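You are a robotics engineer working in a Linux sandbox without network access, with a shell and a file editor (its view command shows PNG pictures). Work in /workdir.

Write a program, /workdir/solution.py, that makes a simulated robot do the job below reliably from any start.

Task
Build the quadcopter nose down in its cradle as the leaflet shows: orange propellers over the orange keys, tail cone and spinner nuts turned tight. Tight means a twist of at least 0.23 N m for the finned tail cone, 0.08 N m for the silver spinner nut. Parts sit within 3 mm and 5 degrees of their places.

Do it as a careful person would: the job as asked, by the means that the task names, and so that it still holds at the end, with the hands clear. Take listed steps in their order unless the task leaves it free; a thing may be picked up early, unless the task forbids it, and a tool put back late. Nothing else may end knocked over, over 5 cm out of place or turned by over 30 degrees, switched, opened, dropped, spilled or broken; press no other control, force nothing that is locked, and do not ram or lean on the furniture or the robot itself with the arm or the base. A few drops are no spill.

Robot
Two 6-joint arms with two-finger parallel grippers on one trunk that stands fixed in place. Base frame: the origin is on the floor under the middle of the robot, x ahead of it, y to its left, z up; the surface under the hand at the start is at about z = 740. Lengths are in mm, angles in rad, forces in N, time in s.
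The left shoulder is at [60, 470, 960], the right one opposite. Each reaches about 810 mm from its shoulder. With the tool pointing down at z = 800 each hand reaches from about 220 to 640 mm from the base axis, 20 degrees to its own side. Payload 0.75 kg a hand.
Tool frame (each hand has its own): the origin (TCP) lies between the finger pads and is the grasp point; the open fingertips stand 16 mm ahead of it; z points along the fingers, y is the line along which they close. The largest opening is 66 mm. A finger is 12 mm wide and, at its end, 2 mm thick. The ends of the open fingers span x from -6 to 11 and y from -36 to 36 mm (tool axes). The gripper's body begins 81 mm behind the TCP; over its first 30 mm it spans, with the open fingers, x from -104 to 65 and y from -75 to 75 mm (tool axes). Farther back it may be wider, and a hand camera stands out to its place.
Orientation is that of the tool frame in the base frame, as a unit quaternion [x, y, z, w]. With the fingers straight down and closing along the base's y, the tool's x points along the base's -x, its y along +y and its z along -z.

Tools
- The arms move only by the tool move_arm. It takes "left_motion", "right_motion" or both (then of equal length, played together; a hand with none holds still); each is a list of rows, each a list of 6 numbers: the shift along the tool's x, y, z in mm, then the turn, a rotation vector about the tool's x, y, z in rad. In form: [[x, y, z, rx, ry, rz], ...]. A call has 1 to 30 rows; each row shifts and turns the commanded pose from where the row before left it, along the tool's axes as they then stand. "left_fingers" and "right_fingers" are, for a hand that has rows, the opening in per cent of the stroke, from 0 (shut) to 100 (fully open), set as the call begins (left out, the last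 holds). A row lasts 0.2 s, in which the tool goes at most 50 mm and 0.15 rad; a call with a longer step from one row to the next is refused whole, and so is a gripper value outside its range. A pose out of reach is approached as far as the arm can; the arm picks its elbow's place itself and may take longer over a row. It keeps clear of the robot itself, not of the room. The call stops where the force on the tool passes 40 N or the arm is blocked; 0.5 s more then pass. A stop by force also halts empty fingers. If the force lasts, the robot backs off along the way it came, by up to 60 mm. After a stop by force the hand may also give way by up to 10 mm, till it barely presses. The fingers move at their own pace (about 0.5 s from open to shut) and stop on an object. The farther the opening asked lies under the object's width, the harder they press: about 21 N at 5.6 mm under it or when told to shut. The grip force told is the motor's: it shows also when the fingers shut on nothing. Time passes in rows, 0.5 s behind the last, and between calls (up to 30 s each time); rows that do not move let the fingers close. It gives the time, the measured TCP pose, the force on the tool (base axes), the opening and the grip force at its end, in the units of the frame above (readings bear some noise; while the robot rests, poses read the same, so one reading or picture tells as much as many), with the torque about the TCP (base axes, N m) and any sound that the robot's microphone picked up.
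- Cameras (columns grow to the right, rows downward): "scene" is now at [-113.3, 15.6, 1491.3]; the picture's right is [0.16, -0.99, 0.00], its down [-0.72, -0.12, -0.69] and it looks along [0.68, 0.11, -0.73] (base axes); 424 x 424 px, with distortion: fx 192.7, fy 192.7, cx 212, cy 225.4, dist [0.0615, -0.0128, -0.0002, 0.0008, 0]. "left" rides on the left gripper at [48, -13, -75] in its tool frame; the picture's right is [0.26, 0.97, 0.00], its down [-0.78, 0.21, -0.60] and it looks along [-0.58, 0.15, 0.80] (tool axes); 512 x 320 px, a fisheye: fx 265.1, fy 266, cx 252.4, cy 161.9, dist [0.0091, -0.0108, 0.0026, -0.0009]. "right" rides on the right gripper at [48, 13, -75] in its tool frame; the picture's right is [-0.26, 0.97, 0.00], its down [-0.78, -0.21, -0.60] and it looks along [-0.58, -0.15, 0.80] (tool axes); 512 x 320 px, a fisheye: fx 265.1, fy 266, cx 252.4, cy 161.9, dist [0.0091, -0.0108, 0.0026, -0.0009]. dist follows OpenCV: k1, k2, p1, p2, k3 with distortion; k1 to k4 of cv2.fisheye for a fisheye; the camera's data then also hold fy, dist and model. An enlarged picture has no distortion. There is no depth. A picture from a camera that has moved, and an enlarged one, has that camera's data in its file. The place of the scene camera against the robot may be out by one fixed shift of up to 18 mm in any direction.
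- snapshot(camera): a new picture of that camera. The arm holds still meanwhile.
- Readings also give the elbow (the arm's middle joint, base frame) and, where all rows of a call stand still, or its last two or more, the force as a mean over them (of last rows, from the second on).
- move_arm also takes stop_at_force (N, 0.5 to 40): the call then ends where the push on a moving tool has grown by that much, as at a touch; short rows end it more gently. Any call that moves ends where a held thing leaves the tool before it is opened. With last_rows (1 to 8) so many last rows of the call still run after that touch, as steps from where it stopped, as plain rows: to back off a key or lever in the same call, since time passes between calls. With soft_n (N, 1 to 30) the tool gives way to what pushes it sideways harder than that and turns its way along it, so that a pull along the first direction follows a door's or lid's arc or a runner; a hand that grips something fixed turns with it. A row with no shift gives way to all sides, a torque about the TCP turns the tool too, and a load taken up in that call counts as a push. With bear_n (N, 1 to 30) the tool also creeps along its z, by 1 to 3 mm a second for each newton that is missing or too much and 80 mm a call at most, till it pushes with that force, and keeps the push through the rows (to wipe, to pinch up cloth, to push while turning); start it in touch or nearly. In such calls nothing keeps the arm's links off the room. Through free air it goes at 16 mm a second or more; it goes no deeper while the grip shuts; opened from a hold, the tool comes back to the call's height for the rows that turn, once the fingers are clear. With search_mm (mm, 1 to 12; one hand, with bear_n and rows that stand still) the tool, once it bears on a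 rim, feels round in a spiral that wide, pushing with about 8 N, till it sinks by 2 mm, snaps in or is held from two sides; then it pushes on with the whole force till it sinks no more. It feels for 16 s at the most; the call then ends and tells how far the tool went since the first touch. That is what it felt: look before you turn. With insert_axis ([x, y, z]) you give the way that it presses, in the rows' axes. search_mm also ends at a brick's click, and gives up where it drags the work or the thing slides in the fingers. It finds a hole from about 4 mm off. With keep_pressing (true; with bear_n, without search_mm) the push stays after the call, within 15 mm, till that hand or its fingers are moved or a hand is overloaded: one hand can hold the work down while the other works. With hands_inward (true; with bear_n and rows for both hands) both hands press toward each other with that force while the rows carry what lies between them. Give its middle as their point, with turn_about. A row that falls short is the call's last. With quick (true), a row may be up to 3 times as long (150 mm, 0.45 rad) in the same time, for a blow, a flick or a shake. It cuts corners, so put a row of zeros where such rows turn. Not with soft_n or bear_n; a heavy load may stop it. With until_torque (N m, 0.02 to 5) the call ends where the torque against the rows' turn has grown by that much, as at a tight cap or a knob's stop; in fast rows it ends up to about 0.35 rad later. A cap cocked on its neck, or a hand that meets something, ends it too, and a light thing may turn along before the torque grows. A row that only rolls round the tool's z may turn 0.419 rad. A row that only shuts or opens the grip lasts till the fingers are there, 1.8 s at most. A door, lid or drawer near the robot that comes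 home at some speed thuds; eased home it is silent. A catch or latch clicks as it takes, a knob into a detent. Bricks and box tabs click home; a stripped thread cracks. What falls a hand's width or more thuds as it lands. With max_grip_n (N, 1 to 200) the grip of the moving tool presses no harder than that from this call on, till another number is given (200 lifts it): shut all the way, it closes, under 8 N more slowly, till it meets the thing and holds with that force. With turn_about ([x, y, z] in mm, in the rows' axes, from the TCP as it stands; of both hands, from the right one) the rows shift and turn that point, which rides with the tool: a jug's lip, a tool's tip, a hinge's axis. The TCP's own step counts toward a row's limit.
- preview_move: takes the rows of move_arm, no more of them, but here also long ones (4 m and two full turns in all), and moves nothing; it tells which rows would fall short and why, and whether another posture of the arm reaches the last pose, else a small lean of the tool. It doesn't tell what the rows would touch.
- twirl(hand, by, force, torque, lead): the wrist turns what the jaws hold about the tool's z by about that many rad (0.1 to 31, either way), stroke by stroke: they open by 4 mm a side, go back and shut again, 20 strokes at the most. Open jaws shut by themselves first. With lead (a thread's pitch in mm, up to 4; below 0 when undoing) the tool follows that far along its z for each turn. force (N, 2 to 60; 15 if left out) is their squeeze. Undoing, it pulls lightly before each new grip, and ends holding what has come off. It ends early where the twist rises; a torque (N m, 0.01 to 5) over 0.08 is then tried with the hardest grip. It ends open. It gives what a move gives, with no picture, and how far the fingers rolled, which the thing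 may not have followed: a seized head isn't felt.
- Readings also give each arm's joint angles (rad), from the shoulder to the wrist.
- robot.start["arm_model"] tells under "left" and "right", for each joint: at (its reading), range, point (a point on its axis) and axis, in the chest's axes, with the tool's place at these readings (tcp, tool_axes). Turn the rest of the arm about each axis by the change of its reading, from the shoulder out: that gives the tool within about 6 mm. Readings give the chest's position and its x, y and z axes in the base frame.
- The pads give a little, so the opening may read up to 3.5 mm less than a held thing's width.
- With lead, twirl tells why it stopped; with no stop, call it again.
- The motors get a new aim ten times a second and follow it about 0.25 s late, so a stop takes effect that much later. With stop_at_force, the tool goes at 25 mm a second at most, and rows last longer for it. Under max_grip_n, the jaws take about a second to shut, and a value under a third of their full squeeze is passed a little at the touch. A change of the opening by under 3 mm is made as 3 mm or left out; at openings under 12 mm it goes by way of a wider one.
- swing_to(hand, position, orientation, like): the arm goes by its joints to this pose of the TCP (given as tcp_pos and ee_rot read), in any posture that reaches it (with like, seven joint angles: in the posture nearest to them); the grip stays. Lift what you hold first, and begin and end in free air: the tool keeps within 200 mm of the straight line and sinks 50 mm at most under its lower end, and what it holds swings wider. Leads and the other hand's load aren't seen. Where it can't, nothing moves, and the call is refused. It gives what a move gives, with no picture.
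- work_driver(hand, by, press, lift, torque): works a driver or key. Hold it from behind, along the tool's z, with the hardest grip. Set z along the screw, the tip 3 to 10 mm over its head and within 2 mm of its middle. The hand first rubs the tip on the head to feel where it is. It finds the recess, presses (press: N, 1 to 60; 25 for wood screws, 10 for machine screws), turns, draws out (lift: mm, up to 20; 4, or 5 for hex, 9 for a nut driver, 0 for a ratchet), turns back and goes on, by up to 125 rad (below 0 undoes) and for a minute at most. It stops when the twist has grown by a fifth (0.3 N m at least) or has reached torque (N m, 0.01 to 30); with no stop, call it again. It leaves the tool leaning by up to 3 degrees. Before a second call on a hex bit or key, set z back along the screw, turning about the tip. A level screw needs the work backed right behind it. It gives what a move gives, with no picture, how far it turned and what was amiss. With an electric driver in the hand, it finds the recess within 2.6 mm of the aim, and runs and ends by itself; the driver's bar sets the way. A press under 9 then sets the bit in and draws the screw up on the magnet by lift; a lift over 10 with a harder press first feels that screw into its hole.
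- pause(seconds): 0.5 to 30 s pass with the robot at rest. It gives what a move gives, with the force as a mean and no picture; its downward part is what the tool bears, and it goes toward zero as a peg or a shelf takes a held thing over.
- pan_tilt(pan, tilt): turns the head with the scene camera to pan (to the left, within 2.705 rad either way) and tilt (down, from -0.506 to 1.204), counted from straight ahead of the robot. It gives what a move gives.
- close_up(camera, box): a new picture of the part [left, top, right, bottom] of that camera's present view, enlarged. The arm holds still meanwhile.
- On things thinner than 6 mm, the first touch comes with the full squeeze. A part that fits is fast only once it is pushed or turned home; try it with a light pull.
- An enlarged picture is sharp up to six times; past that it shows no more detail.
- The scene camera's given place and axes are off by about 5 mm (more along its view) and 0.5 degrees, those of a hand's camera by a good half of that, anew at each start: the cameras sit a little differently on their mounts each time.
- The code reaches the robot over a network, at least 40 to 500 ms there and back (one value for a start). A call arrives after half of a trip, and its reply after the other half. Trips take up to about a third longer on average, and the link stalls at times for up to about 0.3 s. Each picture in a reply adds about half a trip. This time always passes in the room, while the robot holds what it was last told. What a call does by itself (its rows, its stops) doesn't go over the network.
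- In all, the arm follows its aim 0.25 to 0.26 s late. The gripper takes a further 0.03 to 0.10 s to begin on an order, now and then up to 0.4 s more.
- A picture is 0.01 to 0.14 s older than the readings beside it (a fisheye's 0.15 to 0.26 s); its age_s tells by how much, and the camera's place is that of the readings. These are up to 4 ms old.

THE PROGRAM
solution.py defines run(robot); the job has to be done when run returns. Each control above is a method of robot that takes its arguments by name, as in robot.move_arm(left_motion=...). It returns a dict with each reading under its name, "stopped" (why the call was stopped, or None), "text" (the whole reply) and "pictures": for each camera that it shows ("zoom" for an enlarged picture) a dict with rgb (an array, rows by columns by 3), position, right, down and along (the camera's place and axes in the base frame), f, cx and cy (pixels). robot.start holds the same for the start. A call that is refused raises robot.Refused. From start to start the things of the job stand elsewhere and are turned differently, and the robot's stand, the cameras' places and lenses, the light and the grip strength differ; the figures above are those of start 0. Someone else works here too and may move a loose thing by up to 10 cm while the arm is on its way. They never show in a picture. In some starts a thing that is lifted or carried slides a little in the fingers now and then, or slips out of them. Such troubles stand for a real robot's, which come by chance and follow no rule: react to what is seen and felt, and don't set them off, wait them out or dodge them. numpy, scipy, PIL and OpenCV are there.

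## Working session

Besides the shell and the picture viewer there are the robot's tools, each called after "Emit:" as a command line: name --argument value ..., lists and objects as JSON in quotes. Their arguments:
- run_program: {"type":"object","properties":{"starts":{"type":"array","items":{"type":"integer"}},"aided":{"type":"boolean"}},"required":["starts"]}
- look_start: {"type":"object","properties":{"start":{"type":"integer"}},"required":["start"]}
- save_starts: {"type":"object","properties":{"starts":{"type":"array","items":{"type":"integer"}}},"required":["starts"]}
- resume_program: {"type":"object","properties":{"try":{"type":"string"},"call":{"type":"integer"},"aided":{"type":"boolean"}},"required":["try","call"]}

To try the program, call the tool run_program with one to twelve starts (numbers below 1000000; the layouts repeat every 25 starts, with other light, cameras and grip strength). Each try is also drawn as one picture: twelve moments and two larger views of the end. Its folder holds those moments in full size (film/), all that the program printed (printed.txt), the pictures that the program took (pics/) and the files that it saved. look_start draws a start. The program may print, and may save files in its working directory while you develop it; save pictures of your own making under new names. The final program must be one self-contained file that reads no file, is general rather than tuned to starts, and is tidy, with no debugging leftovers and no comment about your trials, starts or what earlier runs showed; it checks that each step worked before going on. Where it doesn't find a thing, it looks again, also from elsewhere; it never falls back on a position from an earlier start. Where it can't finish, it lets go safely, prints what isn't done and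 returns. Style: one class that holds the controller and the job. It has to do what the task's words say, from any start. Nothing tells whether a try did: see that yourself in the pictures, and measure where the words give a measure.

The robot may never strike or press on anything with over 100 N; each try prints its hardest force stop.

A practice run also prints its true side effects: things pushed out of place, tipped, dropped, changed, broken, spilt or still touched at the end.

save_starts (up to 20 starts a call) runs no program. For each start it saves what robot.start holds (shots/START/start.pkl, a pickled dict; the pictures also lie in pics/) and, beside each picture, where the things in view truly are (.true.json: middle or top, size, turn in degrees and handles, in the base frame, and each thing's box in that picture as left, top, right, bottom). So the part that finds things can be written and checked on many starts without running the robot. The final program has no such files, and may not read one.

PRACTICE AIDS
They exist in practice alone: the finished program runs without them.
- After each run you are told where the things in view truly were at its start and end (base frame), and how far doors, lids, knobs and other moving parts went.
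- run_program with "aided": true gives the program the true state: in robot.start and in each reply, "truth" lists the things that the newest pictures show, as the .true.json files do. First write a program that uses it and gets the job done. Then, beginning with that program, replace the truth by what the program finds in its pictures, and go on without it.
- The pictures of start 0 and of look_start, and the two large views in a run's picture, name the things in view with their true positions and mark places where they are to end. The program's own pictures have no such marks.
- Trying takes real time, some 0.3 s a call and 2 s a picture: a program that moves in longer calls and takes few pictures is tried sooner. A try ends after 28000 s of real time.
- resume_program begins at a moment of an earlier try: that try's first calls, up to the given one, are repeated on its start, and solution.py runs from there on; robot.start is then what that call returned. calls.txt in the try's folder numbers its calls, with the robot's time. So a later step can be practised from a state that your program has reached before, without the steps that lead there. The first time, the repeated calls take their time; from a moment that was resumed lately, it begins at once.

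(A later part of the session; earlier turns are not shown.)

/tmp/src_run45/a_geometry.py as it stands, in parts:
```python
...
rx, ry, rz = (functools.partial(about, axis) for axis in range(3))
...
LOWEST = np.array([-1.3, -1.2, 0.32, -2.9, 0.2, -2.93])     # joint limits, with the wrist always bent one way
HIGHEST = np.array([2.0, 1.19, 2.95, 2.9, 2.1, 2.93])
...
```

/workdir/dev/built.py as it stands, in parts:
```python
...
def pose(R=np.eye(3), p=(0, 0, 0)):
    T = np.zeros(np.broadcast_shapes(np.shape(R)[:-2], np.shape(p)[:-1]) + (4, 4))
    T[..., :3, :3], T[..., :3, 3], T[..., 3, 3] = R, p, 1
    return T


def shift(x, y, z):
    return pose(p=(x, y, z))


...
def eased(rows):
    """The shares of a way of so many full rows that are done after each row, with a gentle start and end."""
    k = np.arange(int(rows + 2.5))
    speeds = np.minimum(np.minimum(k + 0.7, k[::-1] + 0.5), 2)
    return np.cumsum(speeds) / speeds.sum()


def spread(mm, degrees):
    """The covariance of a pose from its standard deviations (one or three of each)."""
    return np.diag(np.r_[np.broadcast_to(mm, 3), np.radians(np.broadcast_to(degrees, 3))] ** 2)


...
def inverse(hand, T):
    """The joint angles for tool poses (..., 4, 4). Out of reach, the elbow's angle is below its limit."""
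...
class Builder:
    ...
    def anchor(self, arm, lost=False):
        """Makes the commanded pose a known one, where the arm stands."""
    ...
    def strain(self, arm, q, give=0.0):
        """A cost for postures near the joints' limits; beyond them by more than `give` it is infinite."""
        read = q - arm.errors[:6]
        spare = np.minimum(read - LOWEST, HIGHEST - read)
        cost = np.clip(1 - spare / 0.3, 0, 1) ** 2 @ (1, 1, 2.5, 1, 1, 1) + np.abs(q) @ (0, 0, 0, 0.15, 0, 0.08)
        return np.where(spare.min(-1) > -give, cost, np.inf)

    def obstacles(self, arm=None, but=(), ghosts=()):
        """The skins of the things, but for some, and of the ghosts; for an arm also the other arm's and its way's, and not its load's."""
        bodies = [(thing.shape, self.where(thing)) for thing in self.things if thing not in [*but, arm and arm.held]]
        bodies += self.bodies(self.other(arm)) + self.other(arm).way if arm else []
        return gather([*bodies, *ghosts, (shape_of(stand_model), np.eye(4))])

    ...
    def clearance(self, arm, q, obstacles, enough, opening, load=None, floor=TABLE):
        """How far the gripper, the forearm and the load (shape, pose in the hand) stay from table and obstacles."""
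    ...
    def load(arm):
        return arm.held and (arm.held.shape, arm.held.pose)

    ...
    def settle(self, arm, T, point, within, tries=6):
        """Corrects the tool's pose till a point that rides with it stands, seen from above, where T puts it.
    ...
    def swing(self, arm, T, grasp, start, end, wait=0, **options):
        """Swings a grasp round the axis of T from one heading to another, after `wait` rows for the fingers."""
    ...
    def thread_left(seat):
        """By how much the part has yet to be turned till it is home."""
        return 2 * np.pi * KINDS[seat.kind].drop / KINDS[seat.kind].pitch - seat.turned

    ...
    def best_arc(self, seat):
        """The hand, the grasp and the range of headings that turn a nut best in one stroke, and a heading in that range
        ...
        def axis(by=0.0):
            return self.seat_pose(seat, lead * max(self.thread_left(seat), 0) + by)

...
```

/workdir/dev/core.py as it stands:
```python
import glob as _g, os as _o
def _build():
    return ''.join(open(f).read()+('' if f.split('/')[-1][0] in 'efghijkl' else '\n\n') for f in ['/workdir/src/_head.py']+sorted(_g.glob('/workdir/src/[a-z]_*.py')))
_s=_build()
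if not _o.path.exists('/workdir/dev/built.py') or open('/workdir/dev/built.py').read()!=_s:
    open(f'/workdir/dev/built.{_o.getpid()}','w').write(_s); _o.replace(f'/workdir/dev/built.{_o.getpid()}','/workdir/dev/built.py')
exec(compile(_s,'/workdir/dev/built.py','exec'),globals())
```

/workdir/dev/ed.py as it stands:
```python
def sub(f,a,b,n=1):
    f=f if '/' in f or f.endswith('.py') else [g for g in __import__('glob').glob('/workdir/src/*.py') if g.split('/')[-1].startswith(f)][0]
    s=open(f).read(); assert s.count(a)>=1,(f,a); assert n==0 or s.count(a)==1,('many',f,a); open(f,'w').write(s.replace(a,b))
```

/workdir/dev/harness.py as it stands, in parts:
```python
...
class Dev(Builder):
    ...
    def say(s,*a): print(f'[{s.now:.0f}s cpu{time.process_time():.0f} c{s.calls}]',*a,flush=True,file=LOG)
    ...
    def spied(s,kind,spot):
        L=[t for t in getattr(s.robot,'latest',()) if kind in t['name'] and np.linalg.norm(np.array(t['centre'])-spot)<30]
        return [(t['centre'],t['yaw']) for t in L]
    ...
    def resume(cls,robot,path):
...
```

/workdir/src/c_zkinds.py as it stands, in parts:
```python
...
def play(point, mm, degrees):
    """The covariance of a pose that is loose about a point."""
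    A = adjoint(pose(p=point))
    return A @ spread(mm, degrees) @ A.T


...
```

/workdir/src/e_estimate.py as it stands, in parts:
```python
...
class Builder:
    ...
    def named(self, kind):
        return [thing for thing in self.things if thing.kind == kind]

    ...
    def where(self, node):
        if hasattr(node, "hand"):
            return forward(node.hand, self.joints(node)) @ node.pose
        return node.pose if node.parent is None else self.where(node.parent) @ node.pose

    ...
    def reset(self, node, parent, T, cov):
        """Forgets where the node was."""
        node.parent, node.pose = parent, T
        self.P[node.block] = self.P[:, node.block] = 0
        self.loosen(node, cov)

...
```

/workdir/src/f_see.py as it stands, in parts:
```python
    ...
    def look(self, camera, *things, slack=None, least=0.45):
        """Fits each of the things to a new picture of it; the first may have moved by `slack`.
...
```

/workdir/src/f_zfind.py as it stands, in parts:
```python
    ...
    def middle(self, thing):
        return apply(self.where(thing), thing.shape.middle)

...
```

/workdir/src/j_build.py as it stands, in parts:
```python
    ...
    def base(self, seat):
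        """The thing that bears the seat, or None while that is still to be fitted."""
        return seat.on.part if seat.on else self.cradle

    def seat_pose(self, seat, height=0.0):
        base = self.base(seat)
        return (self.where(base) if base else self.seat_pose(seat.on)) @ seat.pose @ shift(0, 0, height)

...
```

```bash
cd /workdir/dev; cat > t32.py <<'E'
from harness import *
M=pickle.load(open('/workdir/runs/045_start4/moves.pkl','rb'))
R=[(i,m) for i,m in enumerate(M) if m['hand']=='right']
d=np.array([np.degrees(m['q']-m['want']) for i,m in R])
bad=[k for k in range(len(R)) if np.abs(d[k][:3]).max()>0.7]
print(len(R),bad)
k0=[k for k in bad if k>len(R)*0.6][0]
for k in range(k0-12,k0+45):
    i,m=R[k]; print(k,m['held'],m['rows'],'q',np.degrees(m['want']).round(0),'miss',d[k].round(2),'lead',np.degrees(m['cmd']-m['want']).round(2))
E
python3 t32.py; sed -n 1395,1426p ../runs/045_start4/calls.txt | tr '\n' ';'; grep TEXT ../runs/045_start4/log.txt | cut -c1-220
```

```text
651 [3, 7, 26, 43, 47, 49, 57, 58, 59, 62, 63, 65, 66, 67, 72, 74, 75, 81, 82, 101, 116, 117, 119, 131, 132, 143, 144, 147, 171, 175, 177, 178, 181, 182, 183, 187, 190, 192, 194, 195, 197, 198, 199, 201, 208, 213, 215, 217, 220, 224, 225, 226, 229, 231, 233, 235, 237, 239, 241, 245, 248, 252, 263, 271, 275, 277, 279, 281, 283, 285, 287, 289, 292, 296, 297, 298, 299, 300, 304, 306, 308, 310, 311, 313, 320, 322, 325, 326, 330, 335, 337, 339, 341, 342, 346, 347, 349, 353, 355, 357, 358, 359, 360, 362, 364, 366, 367, 368, 370, 371, 372, 373, 374, 376, 377, 379, 381, 382, 384, 385, 386, 389, 390, 392, 394, 395, 399, 400, 402, 403, 404, 405, 407, 410, 413, 414, 415, 416, 417, 418, 419, 420, 422, 423, 424, 425, 426, 427, 428, 429, 431, 433, 435, 436, 438, 440, 441, 442, 443, 444, 445, 446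, 448, 450, 452, 453, 454, 455, 456, 457, 458, 459, 460, 461, 462, 463, 464, 465, 467, 468, 469, 470, 471, 473, 475, 477, 478, 479, 480, 481, 482, 484, 485, 486, 488, 489, 490, 492, 493, 494, 495, 496, 497, 498, 499, 500, 501, 502, 503, 504, 505, 506, 507, 508, 509, 510, 511, 512, 513, 514, 515, 516, 517, 518, 519, 520, 521, 522, 523, 524, 525, 526, 527, 528, 529, 530, 531, 532, 533, 534, 535, 536, 537, 538, 539, 540, 541, 543, 544, 545, 546, 548, 549, 581, 587, 591, 603, 604, 606, 608, 625, 627, 641, 649, 650]
380 None 8 q [42. 50. 41.  0. 43. -1.] miss [-0.01  0.16 -0.58 -0.02  0.21  0.07] lead [ 0.7  -1.14 -2.38 -0.78  0.57  0.75]
381 None 7 q [ 36.  57.  27.  22.  55. -31.] miss [ 0.07 -0.96  1.72  0.12 -0.91 -0.13] lead [ 0.04  0.68 -3.64 -0.46  0.99  0.39]
382 None 8 q [42. 50. 41.  0. 43. -1.] miss [ 0.18  0.39 -0.96  0.07  0.31 -0.05] lead [ 0.7  -1.09 -2.44 -0.77  0.59  0.73]
383 None 7 q [ 36.  57.  27.  22.  55. -31.] miss [ 0.02 -0.04  0.06 -0.13 -0.16  0.08] lead [ 0.02  0.79 -3.8  -0.45  1.06  0.33]
384 None 8 q [42. 50. 41. -0. 42. -1.] miss [ 0.07  0.44 -1.02  0.35  0.32 -0.2 ] lead [ 0.7  -1.09 -2.44 -0.76  0.6   0.73]
385 None 7 q [ 37.  57.  28.  22.  55. -31.] miss [-0.   -0.61  1.2   0.32 -0.83 -0.5 ] lead [ 0.01  0.8  -3.8  -0.4   1.1   0.3 ]
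386 None 8 q [42. 50. 41. -0. 42. -1.] miss [ 0.02  0.34 -0.84  0.47  0.26 -0.43] lead [ 0.7  -1.05 -2.5  -0.78  0.66  0.75]
387 None 7 q [ 37.  57.  28.  22.  55. -31.] miss [-0.01 -0.19  0.43  0.1  -0.4  -0.28] lead [ 0.01  0.83 -3.86 -0.46  1.18  0.38]
388 None 8 q [42. 50. 41. -0. 42. -1.] miss [ 0.    0.23 -0.58  0.18  0.23  0.08] lead [ 0.7  -1.05 -2.51 -0.78  0.7   0.76]
389 None 7 q [ 37.  57.  28.  22.  55. -31.] miss [ 0.08 -0.53  1.08  0.11 -0.73 -0.32] lead [ 0.01  0.84 -3.88 -0.46  1.22  0.44]
390 None 8 q [42. 50. 42.  0. 42. -0.] miss [ 0.13  0.35 -0.85  0.14  0.24 -0.03] lead [ 0.69 -1.01 -2.58 -0.78  0.76  0.77]
391 None 7 q [ 36.  56.  30.  22.  54. -31.] miss [-0.06 -0.07  0.33  0.14 -0.07 -0.15] lead [-0.01  0.88 -3.94 -0.46  1.28  0.48]
392 None 8 q [42. 50. 42.  0. 42. -1.] miss [ 0.11  0.4  -0.86  0.22  0.32 -0.36] lead [ 0.69 -1.01 -2.61 -0.8   0.76  0.79]
393 None 7 q [ 36.  56.  30.  22.  54. -31.] miss [-0.07 -0.26  0.46  0.1  -0.16 -0.04] lead [ 0.01  0.87 -3.97 -0.48  1.27  0.5 ]
394 None 8 q [42. 50. 42.  0. 42. -1.] miss [ 0.27  0.39 -0.89 -0.01  0.27 -0.1 ] lead [ 0.7  -0.99 -2.65 -0.81  0.76  0.78]
395 None 7 q [ 36.  56.  30.  22.  54. -31.] miss [ 0.12 -0.68  1.5   0.14 -1.02 -0.17] lead [ 0.03  0.9  -4.01 -0.49  1.26  0.49]
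396 None 1 q [ 37.  55.  32.  22.  52. -31.] miss [ 0.07  0.37 -0.21 -0.2  -0.11  0.14] lead [ 0.69 -0.02 -3.43 -0.7   0.88  0.77]
397 None 8 q [42. 50. 41. -0. 42. -0.] miss [ 0.11  0.37 -0.63  0.03  0.26  0.03] lead [ 0.67 -0.98 -2.75 -0.77  0.91  0.75]
398 None 7 q [ 37.  57.  29.  22.  54. -31.] miss [-0.11 -0.13  0.33  0.42 -0.17 -0.39] lead [-0.01  0.91 -4.11 -0.46  1.38  0.45]
399 None 8 q [42. 50. 41. -0. 42. -0.] miss [ 0.05  0.45 -1.15  0.15  0.8  -0.09] lead [ 0.68 -0.98 -2.76 -0.84  0.91  0.8 ]
400 None 7 q [ 37.  57.  29.  22.  54. -31.] miss [ 0.06 -0.48  0.85  0.08 -0.5  -0.23] lead [ 0.02  0.91 -4.13 -0.53  1.38  0.51]
401 None 8 q [42. 50. 41. -0. 42. -0.] miss [ 0.06 -0.23  0.2   0.1  -0.41  0.14] lead [ 0.67 -0.94 -2.82 -0.84  0.92  0.82]
402 None 7 q [ 37.  57.  29.  22.  54. -31.] miss [-0.05 -1.07  2.21  0.43 -1.19 -0.56] lead [ 0.    0.95 -4.18 -0.52  1.43  0.53]
403 None 8 q [42. 49. 43.  0. 41. -1.] miss [ 0.17  0.34 -0.79 -0.17  0.44  0.21] lead [ 0.68 -0.85 -2.97 -0.87  0.98  0.84]
404 None 7 q [ 36.  55.  31.  23.  53. -32.] miss [-0.04 -0.66  1.4   0.5  -0.71 -0.48] lead [ 0.02  1.04 -4.34 -0.56  1.51  0.56]
405 None 8 q [42. 49. 43.  0. 41. -1.] miss [ 0.12  0.32 -0.84  0.36  0.39 -0.41] lead [ 0.68 -0.8  -3.09 -0.94  1.02  0.89]
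406 None 7 q [ 36.  55.  31.  23.  53. -32.] miss [-0.07 -0.02 -0.11  0.29  0.25 -0.17] lead [ 0.04  1.09 -4.45 -0.63  1.54  0.6 ]
407 None 8 q [42. 49. 43.  0. 41. -1.] miss [ 0.09  0.46 -1.27  0.03  0.9  -0.07] lead [ 0.69 -0.79 -3.08 -1.    1.    0.92]
408 None 7 q [ 36.  55.  31.  23.  53. -32.] miss [ 0.01 -0.09  0.09 -0.1   0.03 -0.15] lead [ 0.06  1.1  -4.43 -0.69  1.47  0.63]
409 None 8 q [42. 50. 42. -0. 42. -0.] miss [ 0.01  0.17 -0.59  0.07  0.34  0.07] lead [ 0.69 -0.78 -3.08 -0.99  1.    0.95]
410 None 7 q [ 37.  56.  30.  22.  53. -31.] miss [ 0.02 -0.57  1.2   0.15 -0.88 -0.45] lead [ 0.06  1.11 -4.44 -0.65  1.45  0.66]
411 None 8 q [42. 50. 42. -0. 42. -0.] miss [-0.03  0.02 -0.15  0.3  -0.19  0.01] lead [ 0.69 -0.74 -3.16 -0.99  1.05  1.  ]
412 None 7 q [ 37.  56.  30.  22.  53. -31.] miss [ 0.05 -0.18  0.38 -0.03 -0.21  0.2 ] lead [ 0.05  1.15 -4.52 -0.65  1.57  0.71]
413 None 8 q [42. 50. 42. -0. 42. -0.] miss [-0.06  0.26 -0.71  0.14  0.36 -0.02] lead [ 0.68 -0.73 -3.2  -0.99  1.06  0.97]
414 None 7 q [ 37.  56.  30.  22.  53. -31.] miss [-0.03 -0.47  0.96  0.11 -0.45 -0.03] lead [ 0.04  1.16 -4.56 -0.63  1.58  0.63]
415 None 8 q [42. 50. 42. -1. 42.  0.] miss [ 0.01  0.36 -0.84 -0.05  0.5   0.01] lead [ 0.69 -0.68 -3.28 -0.99  1.09  0.96]
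416 None 7 q [ 37.  56.  30.  21.  53. -31.] miss [-0.05 -0.43  0.7   0.26 -0.17 -0.28] lead [ 0.05  1.21 -4.64 -0.64  1.6   0.58]
417 None 8 q [42. 50. 42. -1. 42.  0.] miss [-0.04  0.28 -0.77  0.11  0.33 -0.16] lead [ 0.69 -0.64 -3.33 -1.01  1.08  0.97]
418 None 7 q [ 37.  56.  30.  21.  53. -31.] miss [-0.02 -1.    1.73  0.21 -0.86 -0.36] lead [ 0.06  1.25 -4.7  -0.69  1.57  0.63]
419 None 8 q [42. 50. 42. -1. 42.  0.] miss [ 0.01  0.64 -1.62  0.1   0.96 -0.07] lead [ 0.69 -0.54 -3.46 -1.01  1.1   0.98]
420 None 7 q [ 37.  56.  30.  21.  53. -31.] miss [ 0.02 -0.29  0.81  0.05 -0.58 -0.  ] lead [ 0.07  1.35 -4.83 -0.7   1.62  0.65]
421 None 8 q [42. 50. 41. -2. 43.  1.] miss [ 0.06  0.3  -0.65 -0.55  0.31  0.57] lead [ 0.69 -0.53 -3.52 -1.02  1.16  0.97]
422 None 7 q [ 37.  57.  29.  20.  54. -30.] miss [-0.02 -0.41  0.79  0.1  -0.41 -0.52] lead [ 0.07  1.36 -4.89 -0.69  1.68  0.61]
423 None 8 q [42. 50. 41. -2. 43.  1.] miss [-0.04  0.47 -1.15 -0.06  0.52  0.09] lead [ 0.69 -0.5  -3.57 -1.01  1.18  1.01]
424 None 7 q [ 37.  57.  29.  21.  54. -30.] miss [ 0.04 -0.46  0.97  0.09 -0.64 -0.14] lead [ 0.08  1.39 -4.93 -0.69  1.69  0.72]
425 None 8 q [42. 50. 41. -2. 43.  1.] miss [ 0.03  0.8  -1.78 -0.24  1.    0.26] lead [ 0.69 -0.47 -3.64 -1.01  1.23  1.01]
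426 None 7 q [ 37.  57.  29.  21.  54. -30.] miss [-0.01  0.36 -0.93  0.04  0.67  0.06] lead [ 0.07  1.42 -5.   -0.68  1.75  0.71]
427 None 8 q [42. 50. 42. -2. 42.  1.] miss [-0.    0.8  -1.84 -0.19  0.82  0.2 ] lead [ 0.69 -0.47 -3.61 -1.03  1.2   1.02]
428 None 7 q [ 37.  56.  30.  21.  53. -30.] miss [ 0.04  0.3  -0.87 -0.25  0.57  0.39] lead [ 0.07  1.4  -4.9  -0.72  1.65  0.73]
429 None 8 q [42. 50. 42. -2. 42.  1.] miss [-0.08  0.78 -1.84  0.17  0.92 -0.16] lead [ 0.69 -0.48 -3.58 -1.02  1.18  1.  ]
430 None 7 q [ 37.  56.  30.  21.  53. -30.] miss [ 0.01 -0.23  0.6   0.07 -0.42 -0.17] lead [ 0.05  1.4  -4.8  -0.67  1.58  0.66]
431 None 8 q [42. 50. 42. -2. 42.  1.] miss [ 0.01  1.06 -2.24 -0.27  1.4   0.16] lead [ 0.69 -0.47 -3.6  -1.02  1.2   1.01]
432 None 7 q [ 37.  56.  30.  21.  53. -30.] miss [ 0.05  0.17 -0.33 -0.02  0.28  0.2 ] lead [ 0.05  1.41 -4.87 -0.67  1.64  0.68]
433 None 8 q [42. 50. 41. -2. 43.  1.] miss [ 0.04  0.91 -1.96 -0.3   1.02  0.24] lead [ 0.68 -0.48 -3.59 -1.02  1.19  0.99]
434 None 7 q [ 37.  56.  29.  20.  54. -30.] miss [ 0.02 -0.38  0.68  0.03 -0.29  0.13] lead [ 0.03  1.39 -4.84 -0.68  1.59  0.64]
435 None 8 q [42. 51. 40. -2. 43.  0.] miss [ 0.07  1.09 -2.3  -0.45  1.32  0.45] lead [ 0.68 -0.46 -3.62 -1.02  1.19  0.97]
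436 None 7 q [ 37.  58.  26.  20.  56. -29.] miss [ 0.11  0.68 -1.58 -0.34  0.9   0.49] lead [ 0.03  1.43 -4.93 -0.67  1.61  0.57]
1395 2205.3 s swing_to;1396 2205.7 s close_up;1397 2206.4 s close_up;1398 2210.6 s move_arm;1399 2211.0 s close_up;1400 2211.8 s close_up;1401 2215.1 s move_arm;1402 2216.2 s swing_to;1403 2216.5 s close_up;1404 2217.4 s close_up;1405 2222.6 s move_arm;1406 2229.9 s move_arm;1407 2231.7 s move_arm;1408 2232.7 s swing_to;1409 2233.1 s close_up;1410 2235.3 s move_arm;1411 2236.3 s swing_to;1412 2236.6 s close_up;1413 2238.6 s move_arm;1414 2239.7 s swing_to;1415 2240.0 s close_up;1416 2241.7 s move_arm;1417 2242.8 s swing_to;1418 2243.8 s move_arm;1419 2244.9 s swing_to;1420 2246.0 s move_arm;1421 2247.1 s swing_to;1422 2248.2 s move_arm;1423 2249.2 s swing_to;1424 2250.5 s move_arm;1425 2251.9 s move_arm;1426 2253.3 s move_arm;
```

```bash
cd /workdir/dev; cat > t33.py <<'E'
from harness import *
import glob
for d in sorted(glob.glob('/workdir/runs/045_*')):
    for n in (1,5,8,12,14):
        f=f'{d}/ck_s{n}.pkl'
        if os.path.exists(f):
            s=pickle.load(open(f,'rb'))
            print(d[-7:],n,*[f"{(a.leads.mean(0)*1e3).round(0).astype(int)} h{((a.leads[1]-a.leads[0])/2/FRICTION).round(1)}" for a in s['arms']])
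E
python3 t33.py
```

```text
start11 1 [ 1  1 -2 -1  2  2] h[1.  1.2 1.  1.1 1.  1.1] [-2  1 -2  1  0 -1] h[1.  1.4 1.2 0.9 1.4 1.1]
start11 5 [ 6 -1  8  1 -5  5] h[1.3 1.2 0.9 1.  1.  1.3] [-3  6 -1  3  1 -4] h[1.2 1.3 1.6 1.  1.2 0.6]
start11 8 [ 4 -7 20 -2 -7  1] h[1.3 1.  0.7 1.5 1.  1.6] [0 2 3 2 0 1] h[0.8 1.2 1.  0.7 0.6 0.8]
start11 12 [ 1 -1  5 -1  2  1] h[1.2 1.2 0.9 0.8 0.5 0.9] [ 0  0 -1  0  4  4] h[1.2 1.4 1.  1.2 1.2 1. ]
start11 14 [ 5 -6 12 -3  2  4] h[1.2 1.1 0.9 1.3 1.2 1.2] [ 2  0  4 -2  1  7] h[1.1 1.4 1.  1.2 0.9 1.1]
start13 1 [ 0 -1  7  0 -4 -1] h[1.2 1.1 1.4 1.4 1.6 1.4] [-1 -1  1  0  2 -2] h[0.9 1.4 1.3 1.2 1.1 1. ]
start13 5 [ 3  4 -3 -1  2  2] h[1.1 1.1 1.3 0.8 0.6 0.9] [-1 -5  3  0  3  0] h[1.1 1.3 1.1 0.5 0.8 0.7]
start13 8 [-2  4  0  1  4 -1] h[1.3 1.1 1.1 0.9 1.  0.7] [-3  6 -6  1  7 -1] h[0.9 1.2 1.3 1.  0.7 0.8]
start14 1 [ 0 -1  2  2  0 -2] h[1.  1.3 0.9 1.2 0.9 0.9] [-2  3  1  2  2 -1] h[1.1 1.2 1.1 1.2 1.2 0.9]
start14 5 [-1 -2  2  2  3 -3] h[1.3 1.2 0.9 0.8 0.5 1.4] [-1  0  1  3  1 -6] h[1.1 1.1 1.1 1.3 0.8 1.2]
start14 8 [3 1 0 0 4 3] h[0.9 1.3 1.4 1.1 0.6 0.7] [ 2  2 -2 -1  1  2] h[0.8 1.2 1.5 0.9 0.9 0.9]
start14 12 [ 4 -3  3 -2 -1  4] h[1.1 1.3 1.2 1.4 0.7 0.9] [ 1 -3  8 -2 -2  1] h[1.1 1.4 0.9 0.8 0.8 1. ]
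start14 14 [ 1 -1  4  1  2  0] h[1.1 1.  0.8 0.8 1.  1. ] [-1 -1  8 -9 -4  2] h[1.  1.4 0.8 0.7 0.9 1.2]
_start2 1 [-3 -1  2  2  2 -2] h[0.6 1.4 1.3 0.5 1.5 0.8] [1 0 2 2 1 0] h[1.  1.2 0.9 1.3 0.8 1.2]
_start2 5 [-4  4 -3  0  3 -3] h[0.9 1.3 1.3 0.8 0.9 1. ] [-1  2  1 -1  1  0] h[1.  1.1 1.  0.7 0.6 0.8]
_start2 8 [-5 -1  7 -2 -3 -1] h[1.  1.4 1.4 0.8 1.4 1.3] [ 2 -1  7  3 -1 -1] h[0.8 1.3 0.8 1.3 0.6 1.1]
_start2 12 [-10   1   8   4  -2 -10] h[1.2 1.1 0.9 1.1 0.5 0.9] [ 4 -3  3 -2 -1  2] h[0.9 1.2 0.9 1.1 0.9 1.1]
_start2 14 [ 5  1 11  1 -7  6] h[0.5 1.3 1.4 0.6 0.8 1.4] [ 10   0   8 -10  -2   8] h[0.8 1.3 0.9 1.5 0.5 1.2]
_start3 1 [ 0  1  1  2  1 -1] h[0.8 1.1 1.3 0.5 1.2 1.3] [ 0 -1  3 -1  1 -2] h[1.1 1.3 0.9 1.  1.1 0.9]
_start3 5 [-4 -4 13  4 -5 -5] h[1.1 1.4 1.1 0.8 0.8 1.2] [ 0  3 -3  2  6 -1] h[1.1 1.1 0.9 1.  1.2 0.7]
_start3 8 [-5  3  8  4 -2 -5] h[1.2 1.1 1.2 0.8 1.  0.7] [-2  1  6  2 -1 -1] h[1.2 1.2 0.9 0.6 1.1 0.7]
_start3 12 [-5  3  6  2  0 -5] h[1.1 1.2 1.4 0.9 0.6 1. ] [-1  1 -4  1  6 -1] h[1.2 1.5 1.1 0.5 1.1 0.9]
_start4 1 [ 2 -1  4 -1  1  1] h[0.9 1.4 0.6 1.5 1.  0.8] [ 2  4 -1 -3  0  2] h[1.  1.3 1.5 1.  1.2 1. ]
_start4 5 [ 2  5 -4  3  2  1] h[0.7 1.4 0.6 0.9 0.8 1.1] [  1  10 -14   3   5   8] h[1.1 1.2 1.1 1.2 0.5 0.8]
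_start4 8 [10  8 -2  1  2 11] h[0.5 1.2 1.5 1.4 0.8 1.6] [ 2  4 -1  0  3  2] h[1.3 1.4 1.2 0.5 0.5 0.6]
_start4 12 [ 7  7 -5  2  1  8] h[0.5 1.4 1.5 1.2 0.5 1.1] [ 2  6 -5  0  1  0] h[1.3 1.3 1.4 0.8 1.2 0.8]
_start4 14 [  3  17 -21   5   9   2] h[0.8 1.5 1.4 0.6 1.6 1. ] [ 0  7 -3  0  3  0] h[1.6 1.5 1.4 1.6 1.3 1.3]
_start9 1 [ 0 -1  0 -1  3  2] h[1.  0.8 1.1 1.6 1.3 1.3] [ 1 -3  5  3  1 -3] h[1.1 1.4 1.  0.6 0.8 0.5]
_start9 5 [ -3   9 -15  -3   9  -5] h[0.8 1.4 1.5 1.1 0.5 1.1] [-1 -4 12 -1 -1 -2] h[1.5 1.  0.5 1.3 1.3 1.2]
_start9 8 [ -1  11 -16  -1   9  -1] h[0.8 1.  1.6 1.1 0.9 0.6] [-4 -1  2  5  2 -5] h[1.5 1.2 0.9 1.  0.7 0.8]
_start9 12 [ -4   7 -10   2   8  -4] h[1.1 0.9 1.3 1.  1.4 0.8] [-1 -5  2  4  5 -7] h[1.1 1.4 1.  0.5 1.3 0.8]
_start9 14 [ 0  3  2 -1  1 -1] h[0.8 1.4 1.4 0.9 0.8 1.2] [ 0 -4  4  1  0 -5] h[1.3 1.5 1.4 1.3 1.1 1.5]
```

```bash
cd /workdir; cat > /tmp/g.py <<'E'
import re,glob,numpy as np
rows=[]
for f in glob.glob('/workdir/runs/04[45]_*/log.txt'):
    for l in open(f):
        m=re.search(r'c(\d+)\] grip (.*) width (\S+) (\S+) \[(.*)\]',l)
        if m:
            v=np.array(m[5].split(),float); rows.append((np.linalg.norm(v[:3]),f.split('/')[3],m[1],m[2],m[3],m[4],v))
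rows.sort(key=lambda r:-r[0]); print(len(rows),np.percentile([r[0] for r in rows],[50,80,90,95]))
for r in rows[:16]: print(*r)
E
python3 /tmp/g.py
```

```text
244 [1.16586234 1.702962   2.0398376  2.8184643 ]
11.416588807520396 045_start4 1424 nut 16 0.0 [-11.11  -0.5   -2.58   0.81   0.3   -0.35]
11.028173012788656 045_start4 1469 nut 16 0.0 [ 9.38 -5.41 -2.09 -1.29  0.44 -0.4 ]
8.285559727622509 045_start21 624 fuselage 56 52.8 [-8.24 -0.4   0.77 -0.35  0.14  0.37]
8.044588243036433 045_start4 1511 nut 16 14.7 [-5.6   2.45 -5.23  1.29  0.65 -0.17]
6.874329058169968 045_start9 121 nut 16 14.0 [ 1.92 -6.6  -0.1   0.32 -0.01 -0.03]
5.594086163083296 045_start13 445 wing 32.0 0.0 [-5.33  0.25 -1.68 -0.09 -0.69 -0.17]
4.2089072215956485 045_start11 882 orange propeller 13.7 11.0 [-3.41 -2.42 -0.48  0.02 -0.85  0.51]
4.025940883818341 045_start9 1317 nut 16 14.4 [-3.72  0.17 -1.53 -0.28  0.23 -0.07]
3.8398437468209563 045_start3 410 wing 9.0 8.9 [-2.8   2.6  -0.38 -0.4  -0.35 -0.23]
3.6291183502332904 044_start0 877 orange propeller 13.7 11.2 [ 3.2  -0.08  1.71 -0.38 -0.61 -0.32]
3.1832844673387264 045_start2 878 orange propeller 13.7 11.0 [-3.04  0.09 -0.94 -0.31 -0.51 -0.17]
3.0391446164998466 045_start2 507 pack 39.7 40.8 [-2.74  1.18 -0.58 -0.2  -0.31  0.14]
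2.8566063782047397 045_start13 1817 white propeller 13.7 11.1 [-2.53  1.32 -0.13 -0.05 -0.49  0.1 ]
2.602325882744127 045_start9 293 wing 9.0 8.2 [-0.31 -0.14  2.58 -0.04  0.09  0.14]
2.4787496848209583 045_start2 1656 nut 16 14.8 [ 0.37 -0.32 -2.43 -1.22  0.54  0.16]
2.460609680546673 045_start9 1599 nut 16 14.0 [ 2.24 -1.01 -0.13  0.1  -0.    0.06]
```

```bash
cd /workdir; cat > /tmp/e3.py <<'E'
import sys; sys.path.insert(0,'/workdir/dev')
from ed import sub
sub('g_','''        if free and np.abs(miss).max() > 0.02:
            self.anchor(arm)
        elif free:
            arm.leads += miss * (0.1 + 0.25 * shares[-1] * np.abs(ways[-1]))
            half = np.clip((arm.leads[1] - arm.leads[0]) / 2, 0.5 * FRICTION, 1.6 * FRICTION)
            arm.leads = arm.leads.mean(0) + [-half, half]
''','''        if free and np.abs(miss).max() > 0.02:
            self.anchor(arm)
            arm.leads -= arm.leads.mean(0) / 2
        elif free and aims[-1, 2] > STRETCHED:
            arm.leads += miss * (0.1 + 0.25 * shares[-1] * np.abs(ways[-1]))
            half = np.clip((arm.leads[1] - arm.leads[0]) / 2, 0.5 * FRICTION, 1.6 * FRICTION)
            arm.leads = np.clip(0.97 * arm.leads.mean(0), -0.012, 0.012) + [-half, half]
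''')
sub('e_','''GIVE = 0.08 ''','''STRETCHED = 0.39      # the elbow's angle below which the arm follows its aim badly
GIVE = 0.08 ''')
sub('g_','np.linalg.norm(miss[3:]) < 0.022','np.linalg.norm(miss[3:]) < 0.015 + 0.007 * within')
sub('i_','''        self.settle(arm, self.where(thing) @ grasp, point, 1.0, tries=3)
''','''        if not any(self.settle(arm, self.where(thing) @ grasp, point, within) for within in (1, 2.2, 4)):
            raise Setback(f"the fingers do not come round the {thing.kind}")
''')
sub('g_','def settle(self, arm, T, point, within, tries=6):','def settle(self, arm, T, point, within):')
sub('g_','for left in range(tries, -1, -1):','for left in range(3, -1, -1):')
# ---- swings
sub('k_','''    def swing(self, arm, T, grasp, start, end, wait=0, **options):
        """Swings a grasp round the axis of T from one heading to another, after `wait` rows for the fingers."""
        headings = start + (end - start) * np.r_[np.zeros(wait), eased(abs(end - start) / 0.12)]
        path = inverse(arm.hand, T @ pose(rz(headings)) @ grasp @ inv(arm.pose))
''','''    def swing(self, arm, T, grasp, start, end, wait=0, drift=0 * Z, **options):
        """Swings a grasp round the axis of T from one heading to another, after `wait` rows for the fingers."""
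        shares = np.r_[np.zeros(wait), eased(abs(end - start) / 0.12)]
        tools = pose(p=np.outer(shares, drift)) @ T @ pose(rz(start + (end - start) * shares)) @ grasp
        path = inverse(arm.hand, tools @ inv(arm.pose))
''')
sub('k_','''np.interp(q[:, 2] - arm.errors[2], (LOWEST[2], 0.65), (0.3, 1))''','''np.interp(q[:, 2] - arm.errors[2] - STRETCHED, (0, 0.01, 0.12, 0.3), (0, 0.15, 0.6, 1))''')
sub('k_','''        def axis(by=0.0):
            return self.seat_pose(seat, lead * max(self.thread_left(seat), 0) + by)
''','''        def axis():
            return self.seat_pose(seat, lead * max(self.thread_left(seat), 0))
''')
sub('k_','''            start = min(arc.end + max(left - 1.5, 0.6), arc.start)
            self.swing(arm, axis(), grasp, heading, start, 2, opening=NUT_OPENING)
''','''            headings = np.linspace(arc.end, arc.start, 30)
            elbows = inverse(arm.hand, axis() @ pose(rz(headings)) @ grasp)[:, 2] - arm.errors[2]
            headings = headings[elbows > STRETCHED - 0.03]
            if len(headings) < 10:
                raise Setback(f"the {arm.hand} arm does not reach")
            start, end = min(headings[0] + max(left - 1.5, 0.6), headings[-1]), headings[0]
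            self.swing(arm, axis(), grasp, heading, start, 2, opening=NUT_OPENING)
''')
sub('k_','''                if self.look(arm.camera, wing, nut) is False:
                    raise Setback("the motor is not seen under the nut")
            self.settle(arm, axis() @ pose(rz(start)) @ grasp, (PAD_X, 0, 13), 1.6, 3)
            heading = arc.end
            reply = self.swing(arm, axis(-1), grasp, start, heading, 3, opening=0, free=False)
            self.say(f'   stroke {57.3 * left:.0f}', gap(axis(-1) @ pose(rz(heading)) @ grasp, self.where(arm))[:3], arm.opening, self.last[arm.hand + '_wrist_torque'], self.spied('nut', self.middle(nut)))  # DEV
''','''                if [self.look(arm.camera, each) for each in (wing, nut)] == [False, False]:
                    raise Setback("the nut is not seen on its motor")
            self.settle(arm, axis() @ pose(rz(start)) @ grasp, (PAD_X, 0, 13), 1.6)
            heading, astray = end, (self.seat_pose(seat) - self.ideal_pose(seat))[:3, 3]
            reply = self.swing(arm, shift(0, 0, -0.7) @ axis(), grasp, start, end, 3, np.clip(-astray / 2, -1.5, 1.5) - 0.5 * Z,
                               opening=0, free=False)
            self.say(f'   stroke {57.3 * left:.0f}', (self.where(arm) - axis() @ pose(rz(heading)) @ grasp)[:3, 3], arm.opening, self.last[arm.hand + '_wrist_torque'], self.spied('nut', self.middle(nut)), 'astray', astray)  # DEV
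''')
sub('k_','''            seat.turned += start - heading
''','''            seat.turned += start - end
            self.setbacks *= count < 5
''')
sub('j_','''    def standing(self''','''    def ideal_pose(self, seat):
        """Where the seat would be if no part had any play."""
        return (self.ideal_pose(seat.on) if seat.on else self.where(self.cradle)) @ seat.pose

    def standing(self''')
sub('j_','''        base = self.base(seat)
        return (self.where(base) if base else self.seat_pose(seat.on)) @ seat.pose @ shift(0, 0, height)''','''        base = self.base(seat)
        return (self.where(base) if base else self.seat_pose(seat.on)) @ seat.pose @ shift(0, 0, height)''')
E
python3 /tmp/e3.py; cd dev; cat > t34.py <<'E'
from harness import *
import glob
for path in sys.argv[1:]:
  b=Dev.resume(None,path); b.setbacks=0
  for a in b.arms: a.held=None
  for seat in b.seats:
    if seat.part is None:
        th=[t for t in b.named(seat.kind) if not t.fitted][0]
        b.reset(th,b.base(seat),seat.pose,spread(.1,.1)); seat.part=th; th.fitted=True; seat.turned=0
  for seat in b.seats:
    if seat.kind=='nut':
        t0=time.time(); arc=b.best_arc(seat); h=np.linspace(arc.end,arc.start,6)
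        q=inverse(arc.arm.hand,b.seat_pose(seat,1)@pose(rz(h))@arc.grasp)
        print(b.seat_pose(seat)[:3,3],arc.arm.hand,f'tilt {np.degrees(np.arccos(-arc.grasp[2,2])):.0f} arc {np.degrees(arc.start-arc.end):.0f} worth {arc.worth:.1f}','elbow',q[:,2]-arc.arm.errors[2],f'{time.time()-t0:.1f}s')
E
python3 t34.py ../runs/045_start13/ck_t2.pkl ../runs/045_start3/ck_s12.pkl ../runs/045_start2/ck_s12.pkl ../runs/045_start4/ck_s12.pkl
```

```text
[547.26 153.   947.23] left tilt 30 arc 143 worth 48.0 elbow [0.72 1.13 1.31 1.31 1.13 0.73] 0.5s
[438.73  51.48 949.09] left tilt 20 arc 157 worth 55.5 elbow [0.69 1.02 1.18 1.18 1.02 0.68] 0.1s
[541.86 -57.69 949.44] right tilt 51 arc 118 worth 34.4 elbow [0.7  1.2  1.41 1.42 1.22 0.75] 0.1s
[650.62  44.37 947.12] left tilt 69 arc 10 worth 1.7 elbow [0.54 0.63 0.71 0.77 0.82 0.87] 0.4s
[486.78 107.31 950.01] left tilt 20 arc 158 worth 55.9 elbow [0.69 1.03 1.18 1.18 1.03 0.69] 0.1s
[383.42  -1.39 951.49] right tilt 20 arc 148 worth 51.9 elbow [0.68 1.   1.14 1.14 1.   0.68] 0.1s
[ 489.38 -103.27  949.23] right tilt 20 arc 152 worth 54.6 elbow [0.7  1.03 1.18 1.18 1.04 0.72] 0.1s
[594.75   2.36 947.99] left tilt 72 arc 23 worth 5.6 elbow [0.71 0.86 0.97 1.06 1.13 1.19] 0.7s
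[487.59 210.   947.96] left tilt 0 arc 157 worth 63.0 elbow [1.15 1.14 1.13 1.12 1.11 1.11] 0.1s
[381.85 105.03 948.76] left tilt 0 arc 158 worth 63.0 elbow [1.26 1.25 1.24 1.23 1.22 1.23] 0.1s
[486.99  -1.22 949.69] right tilt 51 arc 120 worth 35.2 elbow [0.72 1.23 1.44 1.44 1.23 0.72] 0.1s
[593.61 104.92 948.79] left tilt 30 arc 75 worth 14.1 elbow [0.5  0.74 0.83 0.84 0.75 0.53] 0.2s
[ 488.11 -106.06  949.39] right tilt 20 arc 158 worth 55.9 elbow [0.69 1.03 1.19 1.19 1.04 0.7 ] 0.1s
[596.67  -3.51 948.58] right tilt 48 arc 23 worth 6.4 elbow [0.84 0.83 0.81 0.78 0.73 0.67] 0.5s
[493.69 105.13 947.02] left tilt 20 arc 152 worth 54.6 elbow [0.71 1.03 1.17 1.17 1.03 0.7 ] 0.1s
[384.99   2.82 947.48] left tilt 20 arc 152 worth 54.6 elbow [0.71 1.03 1.18 1.18 1.03 0.71] 0.1s
```

```bash
cd /workdir/dev; grep -n "LOWEST\|HIGHEST" ../src/a_geometry.py; cat > t35.py <<'E'
from harness import *
ims=[]
for path in sys.argv[1:]:
  b=Dev.resume(None,path); b.setbacks=0
  for a in b.arms: a.held=None
  for seat in b.seats:
    if seat.part is None:
        th=[t for t in b.named(seat.kind) if not t.fitted][0]
        b.reset(th,b.base(seat),seat.pose,spread(.1,.1)); seat.part=th; th.fitted=True; seat.turned=0
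  seat=max([s for s in b.seats if s.kind=='nut'],key=lambda s:b.seat_pose(s)[0,3])
  T=b.seat_pose(seat,1); obstacles = b.obstacles(but=[seat.part, *(each.part for each in b.seats if each.on is seat.on)])
  row=[]
  for arm in b.arms:
    tilts=np.arange(-90,91,3); im=np.zeros((len(tilts),144,3),np.uint8)
    for k,t in enumerate(tilts):
        g=pose(ry(np.pi + np.radians(t)), (0, 0, 7.5)) @ shift(-PAD_X, 0, 3 - FINGERTIP)
        q=inverse(arm.hand,T@pose(rz(np.radians(2.5)*np.arange(144)))@g)
        read=q-arm.errors[:6]; sp=np.minimum(read-LOWEST,HIGHEST-read)
        ok=np.isfinite(b.strain(arm,q)); im[k][np.isfinite(q).all(1)]=(60,60,60)
        for j,c in ((0,(255,255,255)),(1,(0,128,255)),(3,(255,0,255)),(5,(255,255,0)),(4,(255,0,0)),(2,(0,0,120))):
            im[k][sp[:,j]<0]=c
        if ok.any():
            c=b.clearance(arm,q[ok],obstacles,8,NUT_OPENING)
            im[k][ok]=np.where(c[:,None]>2.5,(0,255,0),np.where(c[:,None]>0.4,(0,150,0),(0,255,255)))
    row.append(cv2.resize(im,None,fx=4,fy=4,interpolation=0))
  ims.append(np.hstack(row))
cv2.imwrite('/workdir/v/a.png',np.vstack(ims))
E
python3 t35.py ../runs/045_start13/ck_t2.pkl ../runs/045_start3/ck_s12.pkl ../runs/045_start2/ck_s12.pkl
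```

```text
115:LOWEST = np.array([-1.3, -1.2, 0.32, -2.9, 0.2, -2.93])     # joint limits, with the wrist always bent one way
116:HIGHEST = np.array([2.0, 1.19, 2.95, 2.9, 2.1, 2.93])
```

View /workdir/v/a.png

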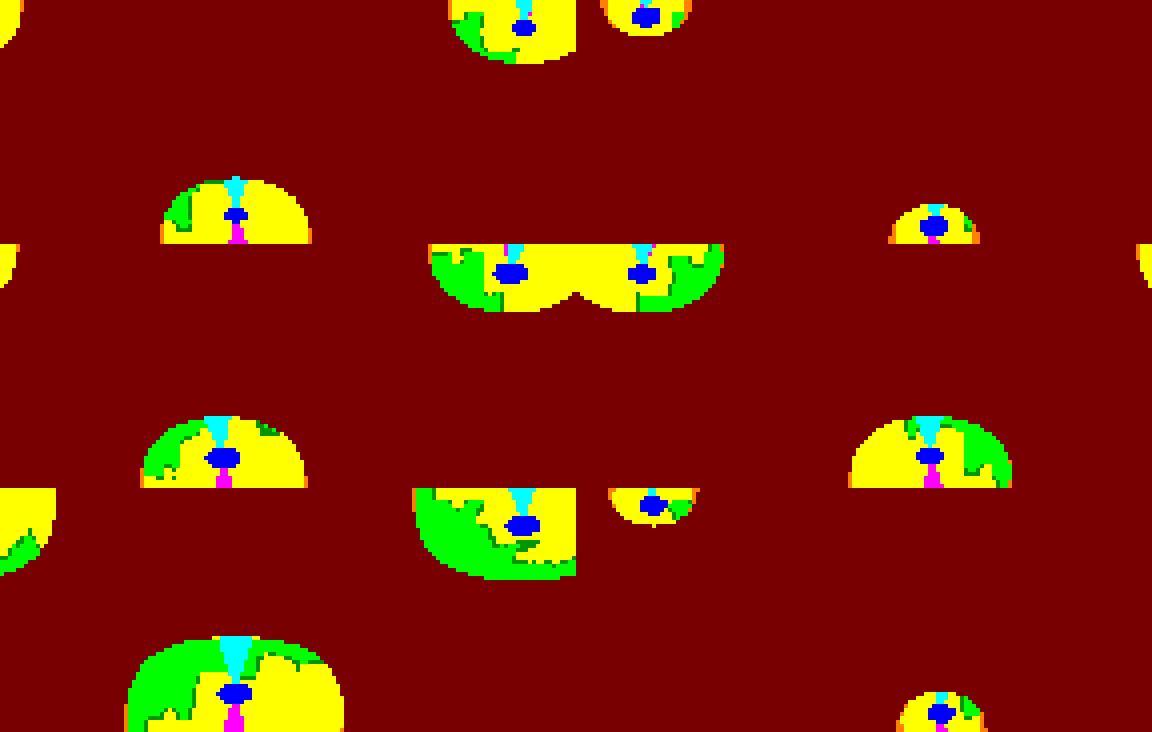

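```bash
cd /workdir; sed -n 133,151p src/c_parts.py; sed -n 165,180p src/c_parts.py; ls runs/045_start3/film runs/045_start3 | head -60
```

```text
def leaflet_model(half=211.8, lean=0.54, frame=203.2, row0=8.0, row1=83.0, row2=160.8, row3=235.6):
    """From the middle of its lower edge; it leans back along x."""
    def line(*ends):
        return outline([(lean * z, y, z) for y, z in ends], -X, closed=False)

    board = np.array([(lean * z + back, y, z) for z in (0, 268) for y in (half, -half) for back in (0, 6)])
    return ([solid(board, "white"), solid(box((6, 190), half, (0, 6)), None, drawn=False)],
            [line((-frame, z), (frame, z)) for z in (row0, row1, row2, row3)]
            + [line((frame * k / 2, row1 if k % 2 else row0), (frame * k / 2, row3)) for k in range(-2, 3)])


def finger_model():
    """The finger on the tool's +y side, with the gripper shut."""
    waist = box((-28, 32), (6.6, 25.5), (-52, -52))
    return [solid(np.vstack([box((-1.8, 8), (0, 2.1), (16, 16)), box((-18, 22), (5.1, 21), (-36, -36)), waist]), "black"),
            solid(np.vstack([waist, box((-24, 28), (9, 30), (-78, -78))]), "black", drawn=False)], []


def palm_model(side):


def link_model(length, radius):
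    return [solid(lathe([(radius, -radius), (radius, length)], 8), "black", drawn=False)], []


@functools.cache
def shape_of(model, *details):
    return make_shape(*model(*details))


@functools.cache
def fingers_shape(opening):
    fingers = finger_model()[0]
    return make_shape([solid((s.points + Y * opening / 2) * (1, side, 1), s.colour, drawn=s.drawn)
                       for s in fingers for side in (1, -1)])
runs/045_start3:
calls.txt
ck_fail.pkl
ck_s1.pkl
ck_s10.pkl
ck_s11.pkl
ck_s12.pkl
ck_s2.pkl
ck_s3.pkl
ck_s4.pkl
ck_s5.pkl
ck_s6.pkl
ck_s7.pkl
ck_s8.pkl
ck_s9.pkl
ck_t1.pkl
ck_t2.pkl
ck_t3.pkl
ck_t4.pkl
ck_t5.pkl
ck_t6.pkl
film
film.png
fits
log.pkl
log.txt
moves.pkl
pics
printed.txt
solution.py

runs/045_start3/film:
00_0s.png
01_84s.png
02_128s.png
03_208s.png
04_325s.png
05_452s.png
06_693s.png
07_902s.png
08_1114s.png
09_1373s.png
10_1605s.png
11_1915s.png
```

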